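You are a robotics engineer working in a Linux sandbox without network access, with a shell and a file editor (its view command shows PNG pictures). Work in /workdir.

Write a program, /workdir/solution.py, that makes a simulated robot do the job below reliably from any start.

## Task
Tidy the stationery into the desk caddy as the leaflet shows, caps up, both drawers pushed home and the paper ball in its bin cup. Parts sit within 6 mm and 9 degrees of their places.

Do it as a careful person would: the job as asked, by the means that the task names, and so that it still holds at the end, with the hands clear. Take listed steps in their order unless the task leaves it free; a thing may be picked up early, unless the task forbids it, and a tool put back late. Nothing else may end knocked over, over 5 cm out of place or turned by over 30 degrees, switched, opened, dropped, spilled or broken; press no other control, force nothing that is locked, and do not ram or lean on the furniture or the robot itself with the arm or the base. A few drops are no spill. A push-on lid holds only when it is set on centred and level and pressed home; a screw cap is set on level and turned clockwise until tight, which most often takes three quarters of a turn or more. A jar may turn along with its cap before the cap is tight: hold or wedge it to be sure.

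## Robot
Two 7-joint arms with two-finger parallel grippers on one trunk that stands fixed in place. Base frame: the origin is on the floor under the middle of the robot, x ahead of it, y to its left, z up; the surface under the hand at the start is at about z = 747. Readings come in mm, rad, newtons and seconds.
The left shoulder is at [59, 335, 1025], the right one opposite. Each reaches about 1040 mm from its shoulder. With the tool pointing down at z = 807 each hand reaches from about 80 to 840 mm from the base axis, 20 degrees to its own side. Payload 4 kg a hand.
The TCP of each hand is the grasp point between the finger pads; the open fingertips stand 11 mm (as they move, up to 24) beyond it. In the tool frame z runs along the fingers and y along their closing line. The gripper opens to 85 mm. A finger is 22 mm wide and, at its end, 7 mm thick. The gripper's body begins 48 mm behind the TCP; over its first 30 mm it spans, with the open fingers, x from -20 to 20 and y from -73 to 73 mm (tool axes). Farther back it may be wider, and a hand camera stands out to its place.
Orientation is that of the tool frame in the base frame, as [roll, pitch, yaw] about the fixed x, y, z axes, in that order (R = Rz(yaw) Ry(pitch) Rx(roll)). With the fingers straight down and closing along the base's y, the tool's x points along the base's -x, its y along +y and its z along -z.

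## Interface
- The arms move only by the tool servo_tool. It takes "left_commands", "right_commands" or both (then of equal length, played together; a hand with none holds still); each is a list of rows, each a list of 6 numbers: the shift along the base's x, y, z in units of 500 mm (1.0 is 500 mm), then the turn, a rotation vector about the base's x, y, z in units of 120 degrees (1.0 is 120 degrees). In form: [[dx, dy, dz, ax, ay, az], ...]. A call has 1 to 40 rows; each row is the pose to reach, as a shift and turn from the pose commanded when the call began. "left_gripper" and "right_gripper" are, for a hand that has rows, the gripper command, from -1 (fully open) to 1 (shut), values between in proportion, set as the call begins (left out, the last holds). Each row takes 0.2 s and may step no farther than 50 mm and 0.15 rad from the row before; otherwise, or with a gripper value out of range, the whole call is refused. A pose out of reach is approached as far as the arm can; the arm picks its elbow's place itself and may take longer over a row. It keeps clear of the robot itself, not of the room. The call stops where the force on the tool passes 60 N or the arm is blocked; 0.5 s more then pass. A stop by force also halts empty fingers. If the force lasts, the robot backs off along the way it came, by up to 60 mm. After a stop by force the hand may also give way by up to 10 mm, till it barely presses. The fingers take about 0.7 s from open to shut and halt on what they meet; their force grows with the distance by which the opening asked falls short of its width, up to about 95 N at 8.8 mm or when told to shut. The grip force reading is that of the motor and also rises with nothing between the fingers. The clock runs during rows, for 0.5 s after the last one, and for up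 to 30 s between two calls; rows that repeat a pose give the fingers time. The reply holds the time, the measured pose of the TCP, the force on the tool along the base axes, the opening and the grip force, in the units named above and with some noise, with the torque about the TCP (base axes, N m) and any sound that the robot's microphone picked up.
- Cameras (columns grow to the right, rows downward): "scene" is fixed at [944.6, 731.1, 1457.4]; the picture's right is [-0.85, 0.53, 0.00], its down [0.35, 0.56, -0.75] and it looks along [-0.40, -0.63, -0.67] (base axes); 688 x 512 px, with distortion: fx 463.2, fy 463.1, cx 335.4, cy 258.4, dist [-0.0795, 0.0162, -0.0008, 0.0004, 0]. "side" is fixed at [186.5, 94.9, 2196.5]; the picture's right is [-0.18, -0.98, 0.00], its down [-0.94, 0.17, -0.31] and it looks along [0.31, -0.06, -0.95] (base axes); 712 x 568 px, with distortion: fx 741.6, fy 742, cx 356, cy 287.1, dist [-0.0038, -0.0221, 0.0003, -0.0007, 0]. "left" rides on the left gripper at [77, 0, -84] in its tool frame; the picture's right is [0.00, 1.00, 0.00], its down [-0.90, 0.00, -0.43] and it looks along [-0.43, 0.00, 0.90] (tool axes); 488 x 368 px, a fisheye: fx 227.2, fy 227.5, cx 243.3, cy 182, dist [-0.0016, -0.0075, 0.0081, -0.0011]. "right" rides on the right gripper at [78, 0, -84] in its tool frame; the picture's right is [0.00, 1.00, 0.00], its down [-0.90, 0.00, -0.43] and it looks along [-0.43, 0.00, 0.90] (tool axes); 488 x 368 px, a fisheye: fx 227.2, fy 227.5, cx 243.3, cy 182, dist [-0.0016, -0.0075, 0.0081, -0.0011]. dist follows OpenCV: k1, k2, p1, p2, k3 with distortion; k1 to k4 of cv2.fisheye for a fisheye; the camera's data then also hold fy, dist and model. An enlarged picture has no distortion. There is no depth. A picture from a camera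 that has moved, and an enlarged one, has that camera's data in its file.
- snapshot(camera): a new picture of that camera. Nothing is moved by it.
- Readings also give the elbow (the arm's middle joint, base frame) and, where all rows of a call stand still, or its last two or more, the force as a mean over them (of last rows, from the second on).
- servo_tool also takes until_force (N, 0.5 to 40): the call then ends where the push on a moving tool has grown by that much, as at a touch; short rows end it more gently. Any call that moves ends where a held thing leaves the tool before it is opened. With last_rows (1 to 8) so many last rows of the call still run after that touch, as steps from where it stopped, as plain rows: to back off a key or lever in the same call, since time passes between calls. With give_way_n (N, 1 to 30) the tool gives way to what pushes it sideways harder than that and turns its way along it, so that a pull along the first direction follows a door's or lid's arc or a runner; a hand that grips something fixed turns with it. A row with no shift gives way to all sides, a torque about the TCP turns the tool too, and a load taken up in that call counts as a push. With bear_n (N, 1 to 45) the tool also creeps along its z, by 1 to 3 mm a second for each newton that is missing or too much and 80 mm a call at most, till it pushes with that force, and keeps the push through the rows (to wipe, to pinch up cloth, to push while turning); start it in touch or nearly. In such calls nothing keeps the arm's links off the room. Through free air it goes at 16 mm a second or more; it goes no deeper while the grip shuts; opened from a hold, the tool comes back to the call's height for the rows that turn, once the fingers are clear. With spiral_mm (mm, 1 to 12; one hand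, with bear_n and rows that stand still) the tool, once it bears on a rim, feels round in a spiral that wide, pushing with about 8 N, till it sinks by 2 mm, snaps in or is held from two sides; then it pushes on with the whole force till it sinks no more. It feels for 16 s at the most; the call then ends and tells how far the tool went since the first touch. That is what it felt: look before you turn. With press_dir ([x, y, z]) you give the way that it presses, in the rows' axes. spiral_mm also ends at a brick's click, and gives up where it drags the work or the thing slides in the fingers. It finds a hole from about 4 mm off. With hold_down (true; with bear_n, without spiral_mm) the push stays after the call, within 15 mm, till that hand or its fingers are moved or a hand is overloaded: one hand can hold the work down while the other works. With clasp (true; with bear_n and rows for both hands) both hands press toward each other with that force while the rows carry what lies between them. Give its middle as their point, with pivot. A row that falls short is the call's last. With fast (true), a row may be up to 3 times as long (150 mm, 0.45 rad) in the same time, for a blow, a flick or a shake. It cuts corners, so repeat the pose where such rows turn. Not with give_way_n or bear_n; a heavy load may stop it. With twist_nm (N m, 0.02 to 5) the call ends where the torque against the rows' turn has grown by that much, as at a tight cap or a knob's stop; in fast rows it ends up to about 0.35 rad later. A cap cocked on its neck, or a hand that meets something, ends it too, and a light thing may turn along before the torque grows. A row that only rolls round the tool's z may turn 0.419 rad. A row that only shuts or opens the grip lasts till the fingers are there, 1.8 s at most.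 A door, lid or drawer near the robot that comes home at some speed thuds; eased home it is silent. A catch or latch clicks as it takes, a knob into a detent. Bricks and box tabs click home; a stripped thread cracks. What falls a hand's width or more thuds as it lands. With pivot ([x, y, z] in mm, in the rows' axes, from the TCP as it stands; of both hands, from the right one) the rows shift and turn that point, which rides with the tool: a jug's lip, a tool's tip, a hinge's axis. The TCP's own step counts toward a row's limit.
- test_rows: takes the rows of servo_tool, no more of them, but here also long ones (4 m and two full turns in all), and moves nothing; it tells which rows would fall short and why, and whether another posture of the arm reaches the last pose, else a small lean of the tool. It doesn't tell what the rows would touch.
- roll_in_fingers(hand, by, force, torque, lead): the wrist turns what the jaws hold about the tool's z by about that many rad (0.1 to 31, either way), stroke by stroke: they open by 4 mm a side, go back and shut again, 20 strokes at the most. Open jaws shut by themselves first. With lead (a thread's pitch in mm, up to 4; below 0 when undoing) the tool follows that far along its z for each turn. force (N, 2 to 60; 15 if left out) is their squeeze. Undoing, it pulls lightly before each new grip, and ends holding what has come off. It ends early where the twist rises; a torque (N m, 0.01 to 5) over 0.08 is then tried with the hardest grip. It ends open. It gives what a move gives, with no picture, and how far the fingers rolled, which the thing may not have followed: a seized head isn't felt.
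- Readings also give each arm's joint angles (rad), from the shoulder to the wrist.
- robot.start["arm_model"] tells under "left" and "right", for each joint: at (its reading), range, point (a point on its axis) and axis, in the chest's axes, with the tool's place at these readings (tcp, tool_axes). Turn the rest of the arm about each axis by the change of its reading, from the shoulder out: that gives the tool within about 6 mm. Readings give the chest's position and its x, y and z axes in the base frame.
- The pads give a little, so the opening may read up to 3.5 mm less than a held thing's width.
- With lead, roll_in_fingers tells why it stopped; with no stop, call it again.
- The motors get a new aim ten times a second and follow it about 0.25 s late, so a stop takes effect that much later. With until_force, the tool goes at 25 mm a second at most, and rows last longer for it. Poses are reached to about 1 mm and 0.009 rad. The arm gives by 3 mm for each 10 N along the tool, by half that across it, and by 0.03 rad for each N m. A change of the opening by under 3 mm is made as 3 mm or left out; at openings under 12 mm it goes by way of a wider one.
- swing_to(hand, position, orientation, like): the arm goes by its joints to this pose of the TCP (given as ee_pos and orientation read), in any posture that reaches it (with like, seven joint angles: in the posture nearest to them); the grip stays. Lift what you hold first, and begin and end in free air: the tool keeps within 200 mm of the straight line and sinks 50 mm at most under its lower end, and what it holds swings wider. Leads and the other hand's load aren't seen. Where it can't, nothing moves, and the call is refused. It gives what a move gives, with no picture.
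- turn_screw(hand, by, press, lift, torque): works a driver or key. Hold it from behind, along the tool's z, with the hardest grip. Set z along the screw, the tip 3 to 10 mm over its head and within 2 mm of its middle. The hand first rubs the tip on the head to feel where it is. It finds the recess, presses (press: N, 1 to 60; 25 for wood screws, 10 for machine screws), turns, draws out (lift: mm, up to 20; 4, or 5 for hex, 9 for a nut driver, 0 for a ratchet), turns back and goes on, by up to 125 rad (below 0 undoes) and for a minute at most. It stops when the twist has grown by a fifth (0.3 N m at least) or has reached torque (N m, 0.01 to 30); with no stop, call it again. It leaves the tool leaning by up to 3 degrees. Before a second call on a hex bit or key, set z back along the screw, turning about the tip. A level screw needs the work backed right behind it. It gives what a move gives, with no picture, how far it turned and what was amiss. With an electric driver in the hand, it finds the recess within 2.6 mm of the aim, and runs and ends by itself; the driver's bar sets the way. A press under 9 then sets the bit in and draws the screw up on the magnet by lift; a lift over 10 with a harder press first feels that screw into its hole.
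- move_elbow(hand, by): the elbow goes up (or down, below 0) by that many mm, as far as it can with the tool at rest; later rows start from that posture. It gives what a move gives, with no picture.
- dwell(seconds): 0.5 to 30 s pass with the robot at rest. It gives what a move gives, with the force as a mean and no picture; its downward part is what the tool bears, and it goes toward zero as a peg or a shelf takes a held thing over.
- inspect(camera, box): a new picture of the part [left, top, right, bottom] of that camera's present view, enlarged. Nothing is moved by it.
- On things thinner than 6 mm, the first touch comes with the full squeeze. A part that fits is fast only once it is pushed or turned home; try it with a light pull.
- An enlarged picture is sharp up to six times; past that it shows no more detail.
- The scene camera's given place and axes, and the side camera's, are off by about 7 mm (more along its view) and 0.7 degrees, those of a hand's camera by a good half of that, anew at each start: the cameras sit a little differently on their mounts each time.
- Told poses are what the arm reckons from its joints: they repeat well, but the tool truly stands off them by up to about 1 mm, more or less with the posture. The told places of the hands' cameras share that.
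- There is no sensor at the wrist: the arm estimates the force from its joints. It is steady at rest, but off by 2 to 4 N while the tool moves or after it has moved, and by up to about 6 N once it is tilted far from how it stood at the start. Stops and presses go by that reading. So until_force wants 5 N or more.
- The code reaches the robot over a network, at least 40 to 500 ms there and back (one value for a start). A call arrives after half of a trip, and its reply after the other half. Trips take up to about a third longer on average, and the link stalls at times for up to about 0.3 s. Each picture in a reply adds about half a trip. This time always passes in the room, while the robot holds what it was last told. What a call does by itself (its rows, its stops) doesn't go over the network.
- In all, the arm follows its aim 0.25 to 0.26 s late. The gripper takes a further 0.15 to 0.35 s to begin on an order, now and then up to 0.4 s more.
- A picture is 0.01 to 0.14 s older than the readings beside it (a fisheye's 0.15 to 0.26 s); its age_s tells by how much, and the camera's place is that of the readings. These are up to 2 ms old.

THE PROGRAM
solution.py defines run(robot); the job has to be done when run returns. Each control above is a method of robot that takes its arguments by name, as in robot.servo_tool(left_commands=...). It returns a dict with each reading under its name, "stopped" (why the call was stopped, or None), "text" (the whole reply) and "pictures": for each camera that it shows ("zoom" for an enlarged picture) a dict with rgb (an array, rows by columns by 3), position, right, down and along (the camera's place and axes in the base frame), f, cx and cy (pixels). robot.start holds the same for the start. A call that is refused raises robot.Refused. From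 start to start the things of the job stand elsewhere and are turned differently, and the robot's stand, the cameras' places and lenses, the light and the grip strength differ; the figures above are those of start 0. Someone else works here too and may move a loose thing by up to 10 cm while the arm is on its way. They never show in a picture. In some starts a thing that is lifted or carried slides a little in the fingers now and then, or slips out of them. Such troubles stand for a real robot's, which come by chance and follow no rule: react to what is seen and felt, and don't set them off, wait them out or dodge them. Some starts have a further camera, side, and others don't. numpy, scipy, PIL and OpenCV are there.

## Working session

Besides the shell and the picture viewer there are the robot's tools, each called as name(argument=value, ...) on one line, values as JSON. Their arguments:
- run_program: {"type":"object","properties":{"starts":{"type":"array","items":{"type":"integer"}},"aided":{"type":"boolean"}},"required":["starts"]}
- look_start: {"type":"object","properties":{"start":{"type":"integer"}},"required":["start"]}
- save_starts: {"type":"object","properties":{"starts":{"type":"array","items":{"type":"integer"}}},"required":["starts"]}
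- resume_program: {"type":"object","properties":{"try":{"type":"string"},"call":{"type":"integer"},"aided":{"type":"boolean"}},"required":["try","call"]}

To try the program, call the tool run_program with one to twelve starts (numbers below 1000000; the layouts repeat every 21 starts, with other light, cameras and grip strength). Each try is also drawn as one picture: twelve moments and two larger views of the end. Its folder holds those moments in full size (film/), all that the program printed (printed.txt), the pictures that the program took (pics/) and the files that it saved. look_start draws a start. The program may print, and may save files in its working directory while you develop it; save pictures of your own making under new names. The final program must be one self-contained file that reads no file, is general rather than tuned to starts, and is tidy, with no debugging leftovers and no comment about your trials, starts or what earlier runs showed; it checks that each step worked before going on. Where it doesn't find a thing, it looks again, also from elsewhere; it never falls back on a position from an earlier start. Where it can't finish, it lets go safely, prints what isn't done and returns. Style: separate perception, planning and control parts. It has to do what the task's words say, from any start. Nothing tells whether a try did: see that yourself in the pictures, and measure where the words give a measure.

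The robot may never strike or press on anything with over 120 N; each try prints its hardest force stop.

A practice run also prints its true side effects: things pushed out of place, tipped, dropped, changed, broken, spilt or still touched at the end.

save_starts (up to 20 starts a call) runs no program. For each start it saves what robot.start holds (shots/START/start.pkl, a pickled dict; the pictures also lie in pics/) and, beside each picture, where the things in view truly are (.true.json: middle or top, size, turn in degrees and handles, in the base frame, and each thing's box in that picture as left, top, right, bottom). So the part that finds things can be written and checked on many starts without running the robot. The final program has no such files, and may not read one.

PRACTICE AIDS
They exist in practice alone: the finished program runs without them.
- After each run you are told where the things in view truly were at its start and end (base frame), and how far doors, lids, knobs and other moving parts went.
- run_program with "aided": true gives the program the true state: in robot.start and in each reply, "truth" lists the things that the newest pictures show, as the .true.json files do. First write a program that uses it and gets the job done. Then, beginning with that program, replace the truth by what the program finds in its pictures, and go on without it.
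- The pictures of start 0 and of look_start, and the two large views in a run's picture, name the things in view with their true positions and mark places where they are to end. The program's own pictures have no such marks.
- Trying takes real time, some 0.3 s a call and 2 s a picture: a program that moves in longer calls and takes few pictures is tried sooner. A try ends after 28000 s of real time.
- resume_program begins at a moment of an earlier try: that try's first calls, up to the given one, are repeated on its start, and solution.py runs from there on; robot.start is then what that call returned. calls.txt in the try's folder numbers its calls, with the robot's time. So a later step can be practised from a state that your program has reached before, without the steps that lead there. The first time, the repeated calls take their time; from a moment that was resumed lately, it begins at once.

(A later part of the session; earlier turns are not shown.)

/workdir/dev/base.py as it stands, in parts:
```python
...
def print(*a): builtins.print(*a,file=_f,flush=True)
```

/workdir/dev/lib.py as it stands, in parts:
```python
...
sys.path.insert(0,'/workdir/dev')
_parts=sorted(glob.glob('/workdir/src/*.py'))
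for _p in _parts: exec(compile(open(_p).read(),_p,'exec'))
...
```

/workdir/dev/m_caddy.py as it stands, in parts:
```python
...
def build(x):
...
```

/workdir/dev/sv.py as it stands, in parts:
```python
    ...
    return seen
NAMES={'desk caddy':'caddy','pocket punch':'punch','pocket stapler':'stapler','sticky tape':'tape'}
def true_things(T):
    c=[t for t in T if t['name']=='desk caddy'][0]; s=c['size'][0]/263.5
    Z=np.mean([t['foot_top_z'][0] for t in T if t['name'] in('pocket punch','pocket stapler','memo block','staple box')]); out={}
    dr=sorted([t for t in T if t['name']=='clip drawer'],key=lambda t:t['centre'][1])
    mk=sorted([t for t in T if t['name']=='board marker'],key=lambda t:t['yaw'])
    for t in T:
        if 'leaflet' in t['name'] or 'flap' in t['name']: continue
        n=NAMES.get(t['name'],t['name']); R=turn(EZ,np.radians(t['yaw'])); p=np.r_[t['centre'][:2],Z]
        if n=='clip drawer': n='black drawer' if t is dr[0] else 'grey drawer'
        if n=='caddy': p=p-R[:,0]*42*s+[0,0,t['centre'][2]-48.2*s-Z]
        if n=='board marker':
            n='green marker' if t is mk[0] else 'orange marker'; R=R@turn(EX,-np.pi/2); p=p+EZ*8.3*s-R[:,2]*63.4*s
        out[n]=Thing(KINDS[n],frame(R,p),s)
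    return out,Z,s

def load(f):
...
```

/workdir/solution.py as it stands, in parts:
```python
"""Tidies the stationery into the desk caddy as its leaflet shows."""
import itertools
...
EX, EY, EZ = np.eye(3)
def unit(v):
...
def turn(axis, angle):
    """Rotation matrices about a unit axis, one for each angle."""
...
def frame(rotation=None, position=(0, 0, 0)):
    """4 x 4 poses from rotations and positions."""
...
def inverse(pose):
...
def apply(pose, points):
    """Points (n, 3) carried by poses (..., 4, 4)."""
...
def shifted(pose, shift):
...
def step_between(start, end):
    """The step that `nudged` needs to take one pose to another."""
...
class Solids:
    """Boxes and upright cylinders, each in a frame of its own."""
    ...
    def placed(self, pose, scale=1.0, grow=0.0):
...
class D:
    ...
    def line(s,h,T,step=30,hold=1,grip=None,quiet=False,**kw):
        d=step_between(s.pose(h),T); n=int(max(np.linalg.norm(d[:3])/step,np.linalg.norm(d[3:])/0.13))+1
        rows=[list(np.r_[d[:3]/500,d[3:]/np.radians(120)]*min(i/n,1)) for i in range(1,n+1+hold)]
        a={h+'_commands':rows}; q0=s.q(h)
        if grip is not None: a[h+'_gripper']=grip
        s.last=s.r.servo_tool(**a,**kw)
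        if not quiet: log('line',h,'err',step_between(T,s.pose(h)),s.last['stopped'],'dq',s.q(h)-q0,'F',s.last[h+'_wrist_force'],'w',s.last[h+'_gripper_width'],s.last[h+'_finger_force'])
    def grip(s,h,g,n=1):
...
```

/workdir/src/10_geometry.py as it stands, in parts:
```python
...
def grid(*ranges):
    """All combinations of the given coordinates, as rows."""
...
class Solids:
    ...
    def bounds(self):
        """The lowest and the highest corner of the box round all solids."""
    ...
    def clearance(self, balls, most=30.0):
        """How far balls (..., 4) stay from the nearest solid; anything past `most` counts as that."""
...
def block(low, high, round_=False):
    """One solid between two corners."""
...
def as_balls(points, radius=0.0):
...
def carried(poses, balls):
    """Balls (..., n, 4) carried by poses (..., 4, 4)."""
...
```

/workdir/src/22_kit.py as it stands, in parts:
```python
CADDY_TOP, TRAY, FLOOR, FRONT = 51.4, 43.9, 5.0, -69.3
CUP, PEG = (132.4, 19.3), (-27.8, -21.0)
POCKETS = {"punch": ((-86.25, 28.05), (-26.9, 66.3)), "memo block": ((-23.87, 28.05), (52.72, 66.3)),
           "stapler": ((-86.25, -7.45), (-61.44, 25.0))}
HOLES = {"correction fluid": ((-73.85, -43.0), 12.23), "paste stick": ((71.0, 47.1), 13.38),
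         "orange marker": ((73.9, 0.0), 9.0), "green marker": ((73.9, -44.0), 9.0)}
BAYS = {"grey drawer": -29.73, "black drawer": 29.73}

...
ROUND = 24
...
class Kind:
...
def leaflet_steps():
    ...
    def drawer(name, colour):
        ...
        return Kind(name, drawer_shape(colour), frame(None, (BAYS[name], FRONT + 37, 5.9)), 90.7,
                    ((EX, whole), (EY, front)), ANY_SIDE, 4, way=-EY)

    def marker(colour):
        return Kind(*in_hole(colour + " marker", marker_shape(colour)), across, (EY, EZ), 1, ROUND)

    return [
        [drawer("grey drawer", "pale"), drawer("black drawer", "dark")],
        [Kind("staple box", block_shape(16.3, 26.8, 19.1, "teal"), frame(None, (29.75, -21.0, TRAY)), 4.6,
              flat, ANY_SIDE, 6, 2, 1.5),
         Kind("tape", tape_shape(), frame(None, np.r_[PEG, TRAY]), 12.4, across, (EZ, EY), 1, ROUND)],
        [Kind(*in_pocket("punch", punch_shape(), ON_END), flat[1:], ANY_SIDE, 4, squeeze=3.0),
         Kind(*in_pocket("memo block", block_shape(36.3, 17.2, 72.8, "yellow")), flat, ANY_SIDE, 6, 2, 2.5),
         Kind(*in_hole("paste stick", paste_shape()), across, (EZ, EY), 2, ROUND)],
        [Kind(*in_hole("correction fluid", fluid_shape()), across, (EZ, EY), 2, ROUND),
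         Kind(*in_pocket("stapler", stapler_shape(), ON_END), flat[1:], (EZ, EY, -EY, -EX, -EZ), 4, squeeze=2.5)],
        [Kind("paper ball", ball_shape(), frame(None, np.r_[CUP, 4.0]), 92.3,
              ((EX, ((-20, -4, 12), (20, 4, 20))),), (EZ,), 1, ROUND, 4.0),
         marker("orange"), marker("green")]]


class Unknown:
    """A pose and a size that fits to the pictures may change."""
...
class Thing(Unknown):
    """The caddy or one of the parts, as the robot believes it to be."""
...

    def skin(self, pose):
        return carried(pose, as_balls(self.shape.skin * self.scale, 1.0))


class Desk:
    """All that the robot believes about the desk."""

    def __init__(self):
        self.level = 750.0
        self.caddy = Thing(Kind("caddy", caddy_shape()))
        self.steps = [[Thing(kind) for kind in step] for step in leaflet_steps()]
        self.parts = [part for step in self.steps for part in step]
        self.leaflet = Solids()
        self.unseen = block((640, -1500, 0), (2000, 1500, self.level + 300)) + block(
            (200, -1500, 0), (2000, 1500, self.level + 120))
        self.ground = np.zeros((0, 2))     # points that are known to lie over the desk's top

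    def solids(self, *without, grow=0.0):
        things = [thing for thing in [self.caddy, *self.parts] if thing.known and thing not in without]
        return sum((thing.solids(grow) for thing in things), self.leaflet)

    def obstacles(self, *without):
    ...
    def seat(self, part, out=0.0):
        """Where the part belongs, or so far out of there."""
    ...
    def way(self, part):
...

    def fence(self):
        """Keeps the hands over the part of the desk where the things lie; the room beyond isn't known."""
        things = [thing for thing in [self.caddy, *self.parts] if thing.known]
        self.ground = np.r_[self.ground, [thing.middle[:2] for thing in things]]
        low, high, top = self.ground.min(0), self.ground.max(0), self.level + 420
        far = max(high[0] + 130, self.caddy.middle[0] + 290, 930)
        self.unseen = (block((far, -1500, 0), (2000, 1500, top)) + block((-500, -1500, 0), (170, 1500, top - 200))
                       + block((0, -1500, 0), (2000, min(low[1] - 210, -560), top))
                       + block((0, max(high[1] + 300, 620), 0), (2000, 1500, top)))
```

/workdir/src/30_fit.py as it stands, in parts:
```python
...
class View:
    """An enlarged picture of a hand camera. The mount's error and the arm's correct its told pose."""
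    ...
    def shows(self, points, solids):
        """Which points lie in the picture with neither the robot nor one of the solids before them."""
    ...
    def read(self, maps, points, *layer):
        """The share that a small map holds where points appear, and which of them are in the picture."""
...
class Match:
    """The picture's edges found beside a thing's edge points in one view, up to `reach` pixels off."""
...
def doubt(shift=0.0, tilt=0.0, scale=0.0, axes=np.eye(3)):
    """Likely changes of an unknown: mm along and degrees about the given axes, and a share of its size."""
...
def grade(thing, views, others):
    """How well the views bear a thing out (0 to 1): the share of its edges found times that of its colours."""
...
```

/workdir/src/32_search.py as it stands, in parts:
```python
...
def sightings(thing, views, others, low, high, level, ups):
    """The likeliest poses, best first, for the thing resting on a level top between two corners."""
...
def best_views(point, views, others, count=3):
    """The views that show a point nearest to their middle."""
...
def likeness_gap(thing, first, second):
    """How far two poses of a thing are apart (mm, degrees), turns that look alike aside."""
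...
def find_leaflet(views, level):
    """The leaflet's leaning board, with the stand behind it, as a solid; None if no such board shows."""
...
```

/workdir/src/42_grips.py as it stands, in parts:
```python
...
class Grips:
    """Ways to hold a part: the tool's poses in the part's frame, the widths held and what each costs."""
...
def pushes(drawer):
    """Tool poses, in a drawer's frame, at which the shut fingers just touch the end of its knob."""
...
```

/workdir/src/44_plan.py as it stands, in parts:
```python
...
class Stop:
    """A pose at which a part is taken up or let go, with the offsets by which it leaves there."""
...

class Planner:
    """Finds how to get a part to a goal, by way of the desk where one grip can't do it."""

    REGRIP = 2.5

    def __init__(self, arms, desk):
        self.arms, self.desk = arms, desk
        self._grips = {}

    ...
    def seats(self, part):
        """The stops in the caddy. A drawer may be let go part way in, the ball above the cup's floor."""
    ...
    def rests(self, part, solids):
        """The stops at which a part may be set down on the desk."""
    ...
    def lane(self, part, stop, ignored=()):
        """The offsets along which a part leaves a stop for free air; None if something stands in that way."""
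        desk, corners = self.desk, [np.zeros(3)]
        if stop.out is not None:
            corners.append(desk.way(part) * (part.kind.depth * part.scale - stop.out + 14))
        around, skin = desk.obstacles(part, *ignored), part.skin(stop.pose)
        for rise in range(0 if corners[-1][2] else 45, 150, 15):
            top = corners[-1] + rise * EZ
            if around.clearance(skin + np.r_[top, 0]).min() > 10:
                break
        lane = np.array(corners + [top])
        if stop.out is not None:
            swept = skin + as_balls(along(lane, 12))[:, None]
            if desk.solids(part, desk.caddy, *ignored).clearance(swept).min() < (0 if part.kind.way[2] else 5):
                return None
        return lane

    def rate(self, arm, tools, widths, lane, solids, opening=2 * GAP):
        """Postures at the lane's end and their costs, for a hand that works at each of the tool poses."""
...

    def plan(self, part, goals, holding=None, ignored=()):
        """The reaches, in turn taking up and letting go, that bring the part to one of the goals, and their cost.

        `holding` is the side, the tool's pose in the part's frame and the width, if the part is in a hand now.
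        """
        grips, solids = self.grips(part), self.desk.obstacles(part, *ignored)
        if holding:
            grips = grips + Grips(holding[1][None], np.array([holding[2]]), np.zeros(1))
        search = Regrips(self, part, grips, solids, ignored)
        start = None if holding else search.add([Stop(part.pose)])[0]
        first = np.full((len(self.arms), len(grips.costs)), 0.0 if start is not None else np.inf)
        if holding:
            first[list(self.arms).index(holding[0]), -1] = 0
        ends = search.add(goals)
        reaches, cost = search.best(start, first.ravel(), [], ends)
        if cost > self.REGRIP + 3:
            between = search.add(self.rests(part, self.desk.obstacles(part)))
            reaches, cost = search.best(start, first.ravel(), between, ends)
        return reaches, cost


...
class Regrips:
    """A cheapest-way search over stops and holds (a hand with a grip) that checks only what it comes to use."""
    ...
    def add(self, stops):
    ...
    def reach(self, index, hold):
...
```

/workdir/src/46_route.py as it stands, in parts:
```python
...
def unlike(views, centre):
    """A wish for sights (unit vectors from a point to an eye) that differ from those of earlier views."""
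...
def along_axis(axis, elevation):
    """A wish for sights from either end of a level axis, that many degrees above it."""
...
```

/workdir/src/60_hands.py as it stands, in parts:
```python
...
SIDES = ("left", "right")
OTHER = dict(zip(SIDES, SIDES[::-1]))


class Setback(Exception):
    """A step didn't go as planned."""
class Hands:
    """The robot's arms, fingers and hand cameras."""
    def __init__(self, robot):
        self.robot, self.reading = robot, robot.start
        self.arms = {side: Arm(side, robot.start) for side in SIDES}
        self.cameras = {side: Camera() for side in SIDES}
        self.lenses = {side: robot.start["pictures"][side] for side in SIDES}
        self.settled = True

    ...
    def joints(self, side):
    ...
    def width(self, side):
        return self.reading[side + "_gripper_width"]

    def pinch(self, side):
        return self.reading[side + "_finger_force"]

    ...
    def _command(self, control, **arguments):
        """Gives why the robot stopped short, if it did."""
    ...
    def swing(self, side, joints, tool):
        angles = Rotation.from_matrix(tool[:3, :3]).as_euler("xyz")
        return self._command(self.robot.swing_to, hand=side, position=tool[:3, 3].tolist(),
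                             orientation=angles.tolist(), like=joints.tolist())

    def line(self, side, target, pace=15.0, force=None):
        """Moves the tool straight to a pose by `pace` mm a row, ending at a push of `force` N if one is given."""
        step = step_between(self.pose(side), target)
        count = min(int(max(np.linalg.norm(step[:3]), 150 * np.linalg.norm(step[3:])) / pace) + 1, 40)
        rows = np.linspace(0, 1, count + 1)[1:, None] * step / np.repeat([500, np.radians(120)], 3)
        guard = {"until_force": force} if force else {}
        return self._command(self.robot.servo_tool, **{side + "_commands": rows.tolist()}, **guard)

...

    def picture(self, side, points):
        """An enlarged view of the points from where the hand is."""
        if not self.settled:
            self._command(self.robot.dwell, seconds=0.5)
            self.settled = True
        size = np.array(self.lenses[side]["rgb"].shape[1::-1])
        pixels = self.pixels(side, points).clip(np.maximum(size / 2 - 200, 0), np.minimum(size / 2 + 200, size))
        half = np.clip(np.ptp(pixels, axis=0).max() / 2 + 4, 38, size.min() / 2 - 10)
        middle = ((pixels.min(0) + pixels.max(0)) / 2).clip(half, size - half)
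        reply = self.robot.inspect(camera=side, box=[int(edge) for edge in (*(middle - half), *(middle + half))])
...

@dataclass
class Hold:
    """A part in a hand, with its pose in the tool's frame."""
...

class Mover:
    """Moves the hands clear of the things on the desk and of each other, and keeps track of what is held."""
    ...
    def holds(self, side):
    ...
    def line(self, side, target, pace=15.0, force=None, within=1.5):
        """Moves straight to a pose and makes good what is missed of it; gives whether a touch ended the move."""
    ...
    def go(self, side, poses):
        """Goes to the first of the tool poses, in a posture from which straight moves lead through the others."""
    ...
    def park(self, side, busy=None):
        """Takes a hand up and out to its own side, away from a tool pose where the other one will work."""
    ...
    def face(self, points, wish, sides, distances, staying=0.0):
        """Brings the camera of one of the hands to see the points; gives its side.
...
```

```bash
cd /workdir && python3 - <<'E'
p='/workdir/src/60_hands.py'; s=open(p).read()
a=s.index('    def picture(self, side, points):'); b=s.index('@dataclass\nclass Hold')
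s=s[:a]+'''    def picture(self, side, box, distance):
        """An enlarged view of a box of the fisheye picture, for things about that far away."""
        if not self.settled:
            self._command(self.robot.dwell, seconds=0.5)
            self.settled = True
        reply = self.robot.inspect(camera=side, box=[int(edge) for edge in box])
        dev_picture(reply)  #DEV
        balls = np.concatenate([self.balls(each) for each in SIDES])
        return View(reply["pictures"]["zoom"], self.pose(side), self.cameras[side], balls, distance)

    def zoom(self, side, points):
        """An enlarged view of the points from where the hand is."""
        size = np.array(self.lenses[side]["rgb"].shape[1::-1])
        pixels = self.pixels(side, points).clip(np.maximum(size / 2 - 200, 0), np.minimum(size / 2 + 200, size))
        half = np.clip(np.ptp(pixels, axis=0).max() / 2 + 6, 38, size.min() / 2 - 10)
        middle = ((pixels.min(0) + pixels.max(0)) / 2).clip(half, size - half)
        return self.picture(side, np.r_[middle - half, middle + half], np.linalg.norm(points.mean(0) - self.eye(side)))


'''+s[b:]
a=s.index('@dataclass\nclass Hold'); b=s.index('class Mover')
hold=s[a:b]; s=s[:a]+s[b:]
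s=s.replace('''OTHER = dict(zip(SIDES, SIDES[::-1]))
''','''OTHER = dict(zip(SIDES, SIDES[::-1]))
HOLDING = 6.0    # N of grip force that tell of something between the fingers
''')
open(p,'w').write(s)
p='/workdir/src/44_plan.py'; s=open(p).read()
s=s.replace('class Planner:',hold+'class Planner:')
a=s.index('    def plan(self'); b=s.index('        ends = search.add(goals)')
s=s[:a]+'''    def plan(self, part, goals, hold=None, ignored=()):
        """The reaches, in turn taking up and letting go, that bring the part to one of the goals, and their cost."""
        grips, solids = self.grips(part), self.desk.obstacles(part, *ignored)
        if hold:
            grips = grips + Grips(inverse(hold.inside)[None], np.array([hold.width]), np.zeros(1))
        search = Regrips(self, part, grips, solids, ignored)
        start = None if hold else search.add([Stop(part.pose)])[0]
        first = np.full((len(self.arms), len(grips.costs)), np.inf if hold else 0.0)
        if hold:
            first[list(self.arms).index(hold.side), -1] = 0
'''+s[b:]
s=s.replace('''            if desk.solids(part, desk.caddy, *ignored).clearance(swept).min() < (0 if part.kind.way[2] else 5):
''','''            seated = [other for other in desk.parts if other.seated]
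            if desk.solids(part, desk.caddy, *seated, *ignored).clearance(swept).min() < 5:
''')
open(p,'w').write(s)
E
cat > src/70_scout.py <<'E'
# ======================================================================================
# The job
# ======================================================================================

class Scout:
    """Moves the hand cameras about to find the things and to keep the beliefs about them true."""

    SURE = 0.42     # the grade from which a thing counts as seen
    SEARCH_ORDER = ("punch", "stapler", "memo block", "staple box", "paste stick", "green marker", "orange marker",
                    "black drawer", "tape", "grey drawer", "correction fluid", "paper ball")
    AREA = (300, -720), (980, 700)

    def __init__(self, hands, mover, desk):
        self.hands, self.mover, self.desk = hands, mover, desk
        self.close_views = {}

    def look(self, points, wish, sides=SIDES, distances=(230, 300, 400), staying=0.0):
        sides = [side for side in sides if not self.mover.holds(side)]
        side = self.mover.face(points, wish, sides, distances, staying)
        return self.hands.zoom(side, points)

    def survey(self, height=480):
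        """Overlapping views of the whole desk from above."""
        views = []
        for side in SIDES:
            arm = self.hands.arms[side]
            for x, y, tilt in ((480, 90, 15), (720, 90, 28), (720, 280, 28), (720, 470, 28), (480, 280, 15), (480, 470, 15)):
                axes = turn(EY, -np.radians(tilt)) @ np.diag([1.0, -1, -1])
                eye = np.array([x, arm.outward * y, self.desk.level + height])
                self.mover.go(side, [frame(axes, eye - axes @ arm.camera[:3, 3])])
                views.append(self.hands.picture(side, (144, 10, 344, 210), height + 20))
        return views

    def explore(self):
        """Finds the leaflet, the caddy and the parts, and how the cameras truly sit."""
        desk, tiles = self.desk, self.survey()
        for camera in self.hands.cameras.values():
            camera.white = np.median([view.image[::8, ::8] for view in tiles if view.camera is camera], (0, 1, 2))
        desk.leaflet = find_leaflet(tiles, desk.level) or Solids()
        self.find_caddy(tiles)
        views = self.calibrate()
        parts = sorted(desk.parts, key=lambda part: self.SEARCH_ORDER.index(part.kind.name))
        for part in parts:
            part.scale = desk.caddy.scale
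            candidates = self.candidates(part, tiles, *self.AREA, part.kind.ups[:1])
            if candidates:
                part.pose, part.known = candidates[0][1], True
            dev_note('tiles', part, [round(c[0], 2) for c in candidates])  #DEV
        if all(part.known for part in parts):
            desk.fence()
        for part in sorted(parts, key=lambda part: part.middle[1]):
            part.known = part.known and self.examine(part)
        self.refine(views)
        for part in parts:
            if not part.known:
                self.search(part, tiles, *self.AREA)
        desk.fence()

    def find_caddy(self, tiles):
        desk, ranked = self.desk, []
        for pose in sightings(desk.caddy, tiles, desk.leaflet, *self.AREA, desk.level, [EZ])[:3]:
            guess = Thing(desk.caddy.kind, pose)
            views = [view for view in tiles if view.shows(guess.middle[None], desk.leaflet)[0]]
            fit([guess], views, {guess: doubt(10, (0.5, 0.5, 3), 0.03)} | {view.error: doubt(2, 0.3) for view in views},
                desk.leaflet, (8, 5, 3, 1.5))
            ranked.append((grade(guess, views, desk.leaflet), guess))
            for view in views:
                view.error = Unknown()
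        dev_note('caddy', None, [round(c[0], 2) for c in ranked])  #DEV
        if not ranked:
            raise Setback("the caddy isn't to be seen")
        best = max(ranked, key=lambda entry: entry[0])[1]
        desk.caddy.pose, desk.caddy.scale, desk.caddy.known = best.pose, best.scale, True

    def calibrate(self):
        """Measures the caddy and the cameras' mounts together, from views that differ in every way."""
        desk, caddy, views = self.desk, self.desk.caddy, []
        for side in SIDES:
            own = []
            for distances in ((330, 400), (450, 520), (300, 360), (380, 480)):
                own.append(self.look(caddy.outside(), unlike(own, caddy.middle), [side], distances, 9))
                guess = Thing(caddy.kind, caddy.pose, caddy.scale)
            self.mover.park(side)
            views += own
        errors = {view.error: doubt(2, 0.3) for view in views}
        fit([caddy], views, {caddy: doubt(10, (0.5, 0.5, 2), 0.03)} | errors, desk.leaflet, (8, 5, 3, 1.5, 0.8))
        dev_note('loose', caddy)  #DEV
        for view in views:
            view.error = Unknown()
        self.adjust([caddy], views, (5, 3, 1.5, 0.8, 0.5))
        corners = grid((-85, 85), (-65, 65), [0]) * caddy.scale
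        desk.level = apply(caddy.pose, corners)[:, 2].min()
        dev_note('calibrated', caddy, desk.level, [step_between(np.eye(4), c.pose) * [1, 1, 1, 57, 57, 57] for c in self.hands.cameras.values()])  #DEV
        dev_show('cal', [caddy], views, desk.leaflet)  #DEV
        return views

    def adjust(self, things, views, reaches):
        """Fits things, the cameras' mounts and the arms' errors to views all at once."""
        doubts = {thing: doubt(3, (0.2, 0.2, 2), 0.01 * (thing is self.desk.caddy)) for thing in things}
        doubts |= {camera: doubt(3, 0.45) for camera in self.hands.cameras.values()}
        doubts |= {view.error: doubt(0.4, 0.04) for view in views}
        fit(things, views, doubts, self.desk.solids(*things), reaches)

    def refine(self, views):
        """Improves the cameras' mounts and the desk's height with the close views of the larger parts."""
        desk = self.desk
        parts = [part for part in self.close_views if part.known and part.kind.turns < ROUND]
        self.adjust([desk.caddy, *parts], views + [view for part in parts for view in self.close_views[part]], (1.5, 0.8, 0.5))
        desk.level = np.median([desk.level] + [part.solids().bounds()[0][2] for part in parts])
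        for part in desk.parts:
            part.scale = desk.caddy.scale
        self.close_views.clear()
        dev_note('refined', desk.caddy, desk.level, [step_between(np.eye(4), c.pose) * [1, 1, 1, 57, 57, 57] for c in self.hands.cameras.values()])  #DEV

    def rank(self, part, poses, views, reaches=(4, 2, 1, 0.5)):
        """Each pose of a resting part fitted to the views, with its grade, the best first."""
        others, ranked = self.desk.solids(part, grow=0.5), []
        for pose in poses:
            guess = Thing(part.kind, pose, part.scale)
            seen = best_views(guess.middle, views, others, 4)
            fit([guess], seen, {guess: doubt((5, 5, 0.7), (0.2, 0.2, 6))}, others, reaches)
            ranked.append((grade(guess, seen, others), guess.pose))
        return sorted(ranked, key=lambda entry: -entry[0])

    def candidates(self, part, views, low, high, ups):
        poses = sightings(part, views, self.desk.solids(part, grow=1), low, high, self.desk.level, ups)
        return self.rank(part, poses, views, (4, 2, 1.2))

    def examine(self, part):
        """Looks closely at a resting part, settles which way round it lies, and gives whether it is there."""
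        views = [self.look(part.outside(8), along_axis(part.broadside, 45))]
        while True:
            views.append(self.look(part.outside(8), unlike(views, part.middle)))
            ranked = self.rank(part, part.either_way(), views)
            if ranked[0][0] < self.SURE:
                middle = part.middle[:2]
                ranked = sorted(ranked + self.candidates(part, views, middle - 20, middle + 20, part.kind.ups), key=lambda entry: -entry[0])
                part.pose = ranked[0][1]
                ranked = self.rank(part, part.either_way(), views)
            best, part.pose = ranked[0]
            dev_note('examine', part, [round(c[0], 2) for c in ranked])  #DEV
            clear = best > self.SURE and all(other < best - 0.05 for other, _ in ranked[1:])
            if clear or len(views) == 4 or best < self.SURE / 2:
                self.close_views[part] = views
                dev_show('examine', [part], views, self.desk.solids(part))  #DEV
                return best > self.SURE

    def search(self, part, views, low, high):
        """Seeks a part on any of its sides between two corners, and looks closely at the likeliest places."""
        part.known = False
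        for ups in (part.kind.ups[:1], part.kind.ups[1:]):
            for score, part.pose in self.candidates(part, views, low, high, ups)[:3]:
                part.known = score > 0.12
                if part.known and self.examine(part):
                    return True
                part.known = False
        return False

    def find(self, part):
        """Finds a part that isn't where it was thought to be: near there first, then anywhere."""
        part.known = False
        place = np.r_[part.middle[:2], self.desk.level + 15]
        points, views = place + grid((-130, 0, 130), (-130, 0, 130), [0]), []
        for _ in range(2):
            steep = lambda sights: unlike(views, place)(sights) / 2 + 6 * (1 - sights[:, 2])
            views.append(self.look(points, steep, distances=(380, 440)))
        if not (self.search(part, views, place[:2] - 150, place[:2] + 150) or self.search(part, self.survey(), *self.AREA)):
            raise Setback(f"the {part.kind.name} isn't to be seen")

    def recheck(self, part, side):
        """Corrects a resting part's pose by the camera of the hand that is about to take it."""
        view = self.hands.zoom(side, part.outside(6))
        score, pose = self.rank(part, [part.pose], [view], (3, 1.5, 0.8))[0]
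        distance, angle = likeness_gap(part, pose, part.pose)
        dev_note('recheck', part, round(score, 2), round(distance, 1), round(angle, 1))  #DEV
        part.pose = pose
        dev_show('recheck', [part], [view], self.desk.solids(part))  #DEV
        if score < 0.7 * self.SURE or distance > 4 or angle > 6:
            part.known = False
            raise Setback(f"the {part.kind.name} isn't where it was")

    def measure_held(self, points=None, caddy=False):
        """Measures how the part sits in the hand, by its own camera and, given points to watch, the other one."""
        hands, desk, hold = self.hands, self.desk, self.mover.hold
        part, tool = hold.part, hands.pose(hold.side)
        if points is None:
            views = [hands.zoom(hold.side, part.outside(6))]
        else:
            own = unit(hands.eye(hold.side) - points.mean(0))
            wish = lambda sights: along_axis(tool[:3, 1], 30)(sights) / 2 + 2 * (sights @ own) ** 2
            views = [self.look(points, wish, distances=(240, 300, 380), staying=-0.3), hands.zoom(hold.side, points)]
        things = [part, desk.caddy] if caddy else [part]
        others = desk.solids(*things)

        def fitted(pose, reaches):
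            part.pose = pose
            doubts = {part: doubt((3, 0.5, 3), (0.6, 4, 0.6), axes=tool[:3, :3])}
            if caddy:
                doubts |= {desk.caddy: doubt((1.5, 1.5, 0.3), (0.05, 0.05, 0.5))}
            for view in views:
                view.error = Unknown()
                doubts[view.error] = doubt(0.4, 0.04)
            fit(things, views, doubts, others, reaches)
            return grade(part, views, desk.solids(part)), part.pose

        score, pose = fitted(tool @ hold.inside, (3, 1.5, 0.8, 0.5))
        dev_note('held', part, round(score, 2), step_between(tool @ hold.inside, pose) * [1, 1, 1, 57, 57, 57], caddy and round(grade(desk.caddy, views, desk.solids(desk.caddy)), 2))  #DEV
        dev_show('held', things, views, others)  #DEV
        part.pose, hold.inside = pose, inverse(tool) @ pose
        desk.follow_caddy()
E
cat > src/80_job.py <<'E'
def backed(tool, distance=BACK_OFF):
    return shifted(tool, -distance * tool[:3, 2])


class Tidier:
    """Puts the parts away one by one, checking each step and trying again after a setback."""

    TOUCH = 8.0    # N at which a careful move ends

    def __init__(self, robot):
        self.hands, self.desk = Hands(robot), Desk()
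        self.mover = Mover(self.hands, self.desk)
        self.scout = Scout(self.hands, self.mover, self.desk)
        self.planner = Planner(self.hands.arms, self.desk)

    def tidy(self):
        if not dev_resume(self):  #DEV
          self.scout.explore()  #DEV
        for part in self.desk.parts:
            if part.seated or dev_skip(part): continue  #DEV
            dev_checkpoint(self, part)  #DEV
            self.put_away(part)
        for side in SIDES:
            self.mover.park(side)

    def put_away(self, part):
        for _ in range(3):
            try:
                if not part.known:
                    self.scout.find(part)
                self.clear_way(part)
                self.bring(part, lambda: self.planner.seats(part))
                if not part.kind.way[2]:
                    self.push_home(part)
                part.seated = True
                self.desk.follow_caddy()
                dev_note('DONE', part)  #DEV
                return
            except Setback as setback:
                dev_note('SETBACK', part, str(setback))  #DEV

    def clear_way(self, part):
        """Moves the loose parts aside that keep a part from its seat."""
        planner, desk = self.planner, self.desk
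        if self.mover.hold or planner.plan(part, planner.seats(part))[0]:
            return
        mouth = desk.seat(part, 60)[:3, 3]
        loose = sorted((other for other in desk.parts if other.known and not other.seated and other is not part),
                       key=lambda other: -np.linalg.norm(other.middle - mouth))
        cost = planner.plan(part, planner.seats(part), ignored=loose)[1]
        for other in list(loose):
            fewer = [each for each in loose if each is not other]
            if planner.plan(part, planner.seats(part), ignored=fewer)[1] <= cost + 2:
                loose = fewer
        dev_note('blockers', part, [other.kind.name for other in loose])  #DEV
        for other in loose:
            self.bring(other, lambda: planner.rests(other, desk.obstacles(other) + desk.forecourt()))

    def bring(self, part, goals):
        """Takes a part to one of the stops that `goals` lists, by way of the desk if need be."""
        for _ in range(9):
            reaches, cost = self.planner.plan(part, goals(), self.mover.hold)
            dev_plan(part, reaches, cost)  #DEV
            if not reaches:
                raise Setback(f"no way to move the {part.kind.name}")
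            if not self.mover.hold:
                self.take(part, reaches[0])
            elif self.put(reaches[0]) and len(reaches) == 1:
                return
        raise Setback(f"the {part.kind.name} won't come to its place")

    def take(self, part, reach):
        hands, mover, side = self.hands, self.mover, reach.side
        grip, rise = inverse(part.pose) @ reach.tool, reach.stop.lane[-1]
        mover.rise(side)
        hands.grip(side, reach.width + 2 * GAP)
        mover.go(side, [backed(reach.tool), reach.tool, shifted(reach.tool, rise)])
        self.scout.recheck(part, side)
        tool = part.pose @ grip
        if mover.line(side, backed(tool, 6), 5, self.TOUCH) or mover.line(side, tool, 2, self.TOUCH, 0.7):
            mover.line(side, backed(tool))
            raise Setback(f"the fingers met something at the {part.kind.name}")
        hands.grip(side, reach.width - part.kind.squeeze)
        if hands.pinch(side) < HOLDING or abs(hands.width(side) - reach.width) > 5:
            hands.grip(side, reach.width + 2 * GAP)
            mover.line(side, backed(tool))
            part.known = False
            raise Setback(f"the fingers missed the {part.kind.name}")
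        mover.hold = Hold(side, part, inverse(hands.pose(side)) @ part.pose, reach.width)
        mover.line(side, shifted(tool, rise), 10)
        self.scout.measure_held()

    def put(self, reach):
        """Carries the held part to a stop and lets go; gives False if it has to be planned anew."""
        mover, hold, stop = self.mover, self.mover.hold, reach.stop
        part, goal = hold.part, reach.tool @ hold.inside
        mover.go(hold.side, [*(shifted(reach.tool, offset) for offset in stop.lane[::-1]), backed(reach.tool)])
        if stop.out is None:
            self.scout.measure_held(part.outside(6))
            mover.line(hold.side, shifted(goal, 4 * EZ) @ inverse(hold.inside), 5, self.TOUCH)
            mover.line(hold.side, shifted(goal, -0.3 * EZ) @ inverse(hold.inside), 1, self.TOUCH)
        else:
            self.insert(inverse(self.desk.caddy.pose) @ goal, stop)
        self.release()
        return True

    def insert(self, goal, stop):
        """Leads the held part into the caddy to a pose in its frame, under the eyes of both cameras."""
        mover, desk, hold = self.mover, self.desk, self.mover.hold
        part = hold.part
        depth = part.kind.depth * part.scale - stop.out

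        def target(short):
            return shifted(desk.caddy.pose @ goal, short * desk.way(part))

        def watch():
            self.scout.measure_held(np.r_[part.outside(3), desk.mouth(part)], caddy=True)

        watch()
        for short in (depth + 14, depth + 3):
            for _ in range(3):
                mover.line(hold.side, target(short) @ inverse(hold.inside), 5, self.TOUCH, 0.35)
                watch()
                miss = step_between(part.pose, target(short))
                dev_note('miss', None, short, miss * [1, 1, 1, 57, 57, 57])  #DEV
                if np.linalg.norm(miss[:3]) < 0.5 or short > depth + 5:
                    break
        for short, pace in ((max(depth - 8, 0), 1.5), (min(max(depth - 8, 0), 4), 4), (0, 1)):
            touched = mover.line(hold.side, target(short) @ inverse(hold.inside), pace, self.TOUCH)
            dev_note('in', None, short, touched, step_between(part.pose, target(short)))  #DEV
            if touched:
                break
        watch()
        dev_note('end', None, step_between(part.pose, target(0)) * [1, 1, 1, 57, 57, 57])  #DEV

    def release(self):
        hands, mover, hold = self.hands, self.mover, self.mover.hold
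        mover.hold = None
        hands.grip(hold.side, hold.width + 2 * GAP)
        mover.line(hold.side, backed(hands.pose(hold.side)), 8)

    def push_home(self, drawer):
        """Pushes a drawer in by its knob with the shut fingers."""
        hands, mover, desk = self.hands, self.mover, self.desk
        out = (drawer.pose[:3, 3] - desk.seat(drawer)[:3, 3]) @ desk.way(drawer)
        side, tool = self.planner.push(drawer, out + 12)
        mover.rise(side)
        hands.grip(side, 0)
        start = shifted(tool, (out + 12) * desk.way(drawer))
        mover.go(side, [start, tool])
        touched = mover.line(side, shifted(tool, 3 * desk.way(drawer)), 4, self.TOUCH)
        touched = mover.line(side, shifted(tool, -2 * desk.way(drawer)), 0.6, 12)
        dev_note('push', drawer, touched, step_between(tool, hands.pose(side)))  #DEV
        mover.line(side, shifted(tool, 12 * desk.way(drawer)), 8)
        drawer.pose = desk.seat(drawer)


def run(robot):
    Tidier(robot).tidy()
E
python3 - <<'E'
p='/workdir/src/22_kit.py'; s=open(p).read()
s=s.replace('''    def skin(self, pose):
        return carried(pose, as_balls(self.shape.skin * self.scale, 1.0))
''','''    def skin(self, pose):
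        return carried(pose, as_balls(self.shape.skin * self.scale, 1.0))

    def outside(self, margin=0.0):
        """Points on the box round it that a camera should see."""
        low, high = np.array(self.shape.solids.bounds()) * self.scale + [[-margin], [margin]]
        points = apply(self.pose, grid(*np.linspace(low, high, 3).T))
        points[:, 2] = np.maximum(points[:, 2], self.solids().bounds()[0][2] + 3)
        return points

    @property
    def broadside(self):
        """The level direction across its longest level extent."""
        extents = self.pose[:3, :3] * np.ptp(self.shape.solids.bounds(), axis=0)
        return np.cross(EZ, extents[:, np.linalg.norm(extents[:2], axis=0).argmax()])

    def either_way(self):
        """Its pose and, if that looks different, the pose after a half turn on the spot."""
        turned = frame(turn(EZ, np.pi), self.middle * (2, 2, 0)) @ self.pose
        return [self.pose, turned] if likeness_gap(self, self.pose, turned)[1] > 90 else [self.pose]
''')
s=s.replace('''    def fence(self):''','''    def follow_caddy(self):
        for part in self.parts:
            if part.seated:
                part.pose = self.seat(part)

    def mouth(self, part):
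        """Points on the caddy round the opening that a part goes into."""
        middle = apply(self.seat(part), [part.shape.centre * part.scale])[0]
        x, y, _ = apply(inverse(self.caddy.pose), [middle])[0] / self.caddy.scale
        if part.kind.way[2]:
            points = grid(x + np.array([-45, 0, 45]), y + np.array([-45, 0, 45]), [CADDY_TOP + 1])
        else:
            points = grid(x + np.array([-45, 0, 45]), [FRONT - 1], (3, 25, CADDY_TOP + 1))
        return apply(self.caddy.pose, points * self.caddy.scale)

    def forecourt(self):
        """The room before the drawers."""
        return block((-130, FRONT - 260, -10), (130, FRONT, 100)).placed(self.caddy.pose)

    def fence(self):''')
open(p,'w').write(s)
p='/workdir/src/44_plan.py'; s=open(p).read()
s=s.replace('''    def plan(self, part''','''    def push(self, drawer, stroke):
        """The side, and the pose of the tool with shut fingers, that best push a drawer home over a stroke."""
        desk = self.desk
        tools = desk.seat(drawer) @ pushes(drawer)
        lane = np.array([np.zeros(3), stroke * desk.way(drawer), stroke * desk.way(drawer) + 50 * EZ])
        costs = [self.rate(arm, tools, np.zeros(len(tools)), lane, desk.obstacles(drawer), 0)[1].min(-1)
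                 + 0.5 * (1 + tools[:, :3, 2] @ desk.way(drawer)) for arm in self.arms.values()]
        hand, best = np.unravel_index(np.argmin(costs), np.shape(costs))
        return (list(self.arms)[hand], tools[best]) if np.isfinite(np.min(costs)) else None

    def plan(self, part''')
open(p,'w').write(s)
E
cat > dev/hooks.py <<'E'
# ---- development hooks ----
import pickle, time, os, builtins, traceback
np.set_printoptions(precision=2, suppress=True, linewidth=200)
cv2.setNumThreads(1)
_D = dict(f=None, calls=0, truth={}, shown=0, t0=time.time(), job=None, sim=0)
def log(*a):
    if _D['f'] is None: _D['f'] = open('log.txt', 'w')
    builtins.print(f"{_D['calls']:4d} {_D['sim']:6.0f}", *a, file=_D['f'], flush=True)
def dev_reply(hands, control, args):
    _D['calls'] += 1; r = hands.reading; _D['sim'] = r['time_s']
    side = args.get('hand') or next((s for s in SIDES if s + '_commands' in args), None)
    if side is None: return
    if 'hand' in args:
        log('   swing', side[0], np.array(r[side + '_ee_pos']), 'qerr', round(np.abs(hands.joints(side) - args['like']).max(), 2), 'perr', round(np.linalg.norm(np.subtract(args['position'], r[side + '_ee_pos'])), 1), r[side + '_finger_force'], r['stopped'] or '')
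    else:
        rows = args[side + '_commands']
        log('   line ', side[0], len(rows), np.array(rows[-1][:3]) * 500, np.array(r[side + '_ee_pos']), 'F', r[side + '_wrist_force'], 'w', r[side + '_gripper_width'], r[side + '_finger_force'],
            round(42.5 * (1 - args[side + '_gripper']), 1) if side + '_gripper' in args else '', r['stopped'] or '')
    for key in r:
        if 'sound' in key or 'heard' in key: log('   SOUND', key, r[key])
_NAMES = {'desk caddy': 'caddy', 'pocket punch': 'punch', 'pocket stapler': 'stapler', 'sticky tape': 'tape', 'clip drawer': 'drawer', 'board marker': 'marker'}
def dev_picture(reply):
    _D['calls'] += 1
    if reply.get('truth'): _D['now'] = reply['truth']
    for t in reply.get('truth') or []: _D['truth'].setdefault(_NAMES.get(t['name'], t['name']), []).append(t)
def dev_error(thing):
    name = thing.kind.name.split()[-1] if thing.kind.name.split()[-1] in ('drawer', 'marker') else thing.kind.name
    T = [t for t in _D.get('now', []) if _NAMES.get(t['name'], t['name']) == name] or _D['truth'].get(name, [])[-4:]
    if not T: return ''
    low, high = thing.shape.solids.bounds(); c = apply(thing.pose, [(low + high) / 2 * thing.scale])[0]
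    t = min(T, key=lambda t: np.linalg.norm(c - t['centre']))
    yaw = np.degrees(np.arctan2(thing.pose[1, 0], thing.pose[0, 0]))
    return f"| err {c - t['centre']} dyaw {(yaw - t['yaw'] + 180) % 360 - 180:.0f} tilt {t['tilt']}" + (f" s {thing.scale:.4f}/{t['size'][0] / 263.5:.3f} foot {t['foot_top_z'][0]}" if name == 'caddy' else '')
def dev_note(tag, thing, *a):
    log(tag, thing.kind.name if thing else '', *a, dev_error(thing) if thing else '')
def dev_plan(part, reaches, cost):
    log('plan', part.kind.name, round(cost, 1), ' > '.join(f"{r.side[0]}{np.degrees(np.arccos(-r.tool[2, 2])):.0f}/w{r.width:.0f}@{r.tool[:3, 3].round()}" + (f'out{r.stop.out}' if r.stop.out is not None else '') for r in reaches or []), f"rt {time.time() - _D['t0']:.0f}")
def dev_draw(view, things, others):
    im = view.image[:, :, ::-1].copy()
    im = (255 * (im / np.percentile(im, 99.5)).clip(0, 1) ** 0.7).astype(np.uint8)
    for t in things:
        m = Match(t, view, sum((u.solids(1.0) for u in things if u is not t), others), 3)
        if not len(m.points): continue
        near = (m.strength * np.exp(-0.5 * (m.offsets / np.maximum(1, t.shape.slack * m.fineness)[:, None]) ** 2)).max(1)
        for p, n in zip(m.pixels, near): cv2.circle(im, tuple(int(round(x * 16)) for x in p), 14, (0, 255, 0) if n > 0.4 else (0, 0, 255), -1, cv2.LINE_AA, 4)
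    return cv2.resize(im, (488, 488))
def dev_show(tag, things, views, others):
    ims = [dev_draw(v, things, others) for v in views]
    while len(ims) > 4 and len(ims) % 4: ims.append(0 * ims[0])
    cv2.imwrite(f"v{_D['calls']:04d}_{tag}.jpg", np.vstack([np.hstack(ims[i:i + 4]) for i in range(0, len(ims), 4)]), [cv2.IMWRITE_JPEG_QUALITY, 88])
def dev_skip(part): return part.kind.name not in CONFIG.get('only', [part.kind.name])
def dev_checkpoint(job, part):
    d = job.desk
    st = dict(things=[(t.pose, t.scale, t.known, t.seated) for t in [d.caddy] + d.parts], level=d.level, ground=d.ground, calls=_D['calls'],
              leaflet=(d.leaflet.poses, d.leaflet.halves, d.leaflet.rounds), cams={s: (c.pose, c.white) for s, c in job.hands.cameras.items()},
              pictures={s: {k: (v if k != 'rgb' else v[:, :, :1] * 0) for k, v in job.hands.lenses[s].items()} for s in SIDES},
              start={k: v for k, v in _D['start'].items() if k not in ('pictures', 'text', 'truth')})
    pickle.dump(st, open(f"state{_D['calls']:04d}.pkl", 'wb')); log('CHECKPOINT', part.kind.name, f"rt {time.time() - _D['t0']:.0f} cpu {time.process_time():.0f}")
def dev_resume(job):
    st = _D.get('state')
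    if not st: return False
    d = job.desk
    for t, v in zip([d.caddy] + d.parts, st['things']): t.pose, t.scale, t.known, t.seated = v
    d.level, d.ground, d.leaflet = st['level'], st['ground'], Solids(*st['leaflet']); d.fence()
    for s, c in job.hands.cameras.items(): c.pose, c.white = st['cams'][s]
    job.hands.reading = _D['reading']; _D['calls'] = st['calls']
    return True
_run = run
def run(robot):
    _D['start'] = robot.start
    if robot.start['time_s'] > 0 and CONFIG.get('state'):
        st = _D['state'] = pickle.load(open(CONFIG['state'], 'rb')); _D['reading'] = robot.start
        class Proxy:
            start = dict(st['start'], pictures=st['pictures'])
            def __getattr__(self, name): return getattr(_D['robot'], name)
        _D['robot'] = robot; _D['start'] = Proxy.start; robot = Proxy()
    try: CONFIG.get('main', _run)(robot)
    except Exception: log(traceback.format_exc()); builtins.print(traceback.format_exc()[-600:])
    log('END', f"rt {time.time() - _D['t0']:.0f} cpu {time.process_time():.0f}")
E
cat > dev/build.py <<'E'
"""build.py final | build.py [key=python-value ...]"""
import sys,glob,re
src='\n\n'.join(open(p).read() for p in sorted(glob.glob('/workdir/src/*.py')))
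if sys.argv[1:]==['final']:
    src=''.join(l for l in src.splitlines(True) if '#DEV' not in l)
else:
    cfg={k:v for k,v in (a.split('=',1) for a in sys.argv[1:])}
    extra=open(cfg.pop('extra')).read() if 'extra' in cfg else ''
    if 'only' in cfg: cfg['only']=cfg['only'].split(',')
    src+='\n\nCONFIG = '+repr(cfg)+'\n'+open('/workdir/dev/hooks.py').read()+extra
compile(src,'solution.py','exec'); open('/workdir/solution.py','w').write(src); print(len(src.splitlines()),'lines')
E
python3 dev/build.py "only=grey drawer,black drawer" && OMP_NUM_THREADS=1 python3 dev/t_plan.py 1
```

```text
2297 lines
1: grey  1.2 l15/w55>l15/w55 (0s); black 2.6 r15/w19>r15/w19 (0s); stapl 1.0 l30/w55>l30/w55 (0s); tape 1.1 l15/w49>l15/w49 (0s); punch 5.1 l15/w48>l75/w48>r30/w57>r30/w57 (0s); memo  1.1 r30/w35>r30/w35 (0s); paste 1.2 r30/w25>r30/w25 (0s); corre 0.8 l0/w14>l0/w14 (0s); stapl 4.3 l30/w21>l60/w21>l30/w21>l30/w21 (0s); paper 2.3 r0/w34>r0/w34 (0s); orang 1.6 r0/w17>r90/w17 (0s); green 1.2 r0/w16>r90/w16 (0s);
```

run_program(starts=[1], aided=true)

```text
start 1: the program ran to its end; ended at 628 s after 336 calls; force stops 0; side effects: none; picture: runs/012_start1/film.png
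truly, at the start (base frame, mm): desk caddy middle [663.0, -71.0, 806.0], turned -89.0 degrees; pocket punch middle [674.0, 167.0, 774.0], turned 106.0 degrees; pocket stapler middle [562.0, 412.0, 771.0], turned -72.0 degrees; memo block middle [726.0, -389.0, 794.0], turned -2.0 degrees; paste stick middle [470.0, -203.0, 805.0], turned -156.0 degrees; correction fluid middle [577.0, 237.0, 793.0], turned 6.0 degrees; board marker middle [626.0, -331.0, 766.0], turned -93.0 degrees; board marker middle [607.0, -429.0, 766.0], turned 90.0 degrees; sticky tape middle [547.0, 122.0, 764.0], turned 3.0 degrees; staple box middle [751.0, 308.0, 766.0], turned 38.0 degrees; clip drawer middle [400.0, 43.0, 774.0], turned -179.0 degrees; clip drawer middle [793.0, -86.0, 774.0], turned 1.0 degrees; paper ball middle [559.0, -262.0, 773.0], turned -76.0 degrees
truly, at the end (base frame, mm): desk caddy middle [663.0, -71.0, 806.0], turned -89.0 degrees; pocket punch middle [674.0, 167.0, 774.0], turned 106.0 degrees; pocket stapler middle [562.0, 412.0, 771.0], turned -72.0 degrees; memo block middle [726.0, -389.0, 794.0], turned -2.0 degrees; paste stick middle [470.0, -203.0, 805.0], turned -156.0 degrees; correction fluid middle [577.0, 237.0, 793.0], turned 6.0 degrees; board marker middle [626.0, -331.0, 766.0], turned -93.0 degrees; board marker middle [607.0, -429.0, 766.0], turned 90.0 degrees; sticky tape middle [547.0, 122.0, 764.0], turned 3.0 degrees; staple box middle [751.0, 308.0, 766.0], turned 38.0 degrees; clip drawer middle [629.0, 2.0, 780.0], turned -88.0 degrees; clip drawer middle [629.0, -59.0, 780.0], turned -89.0 degrees; paper ball middle [559.0, -262.0, 773.0], turned -76.0 degrees
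truly, parts that move: end desk cable flap turns from 0 (shut) to 95 (open) degrees: -0 at the start, -0 to -0 on the way, -0 at the end
```

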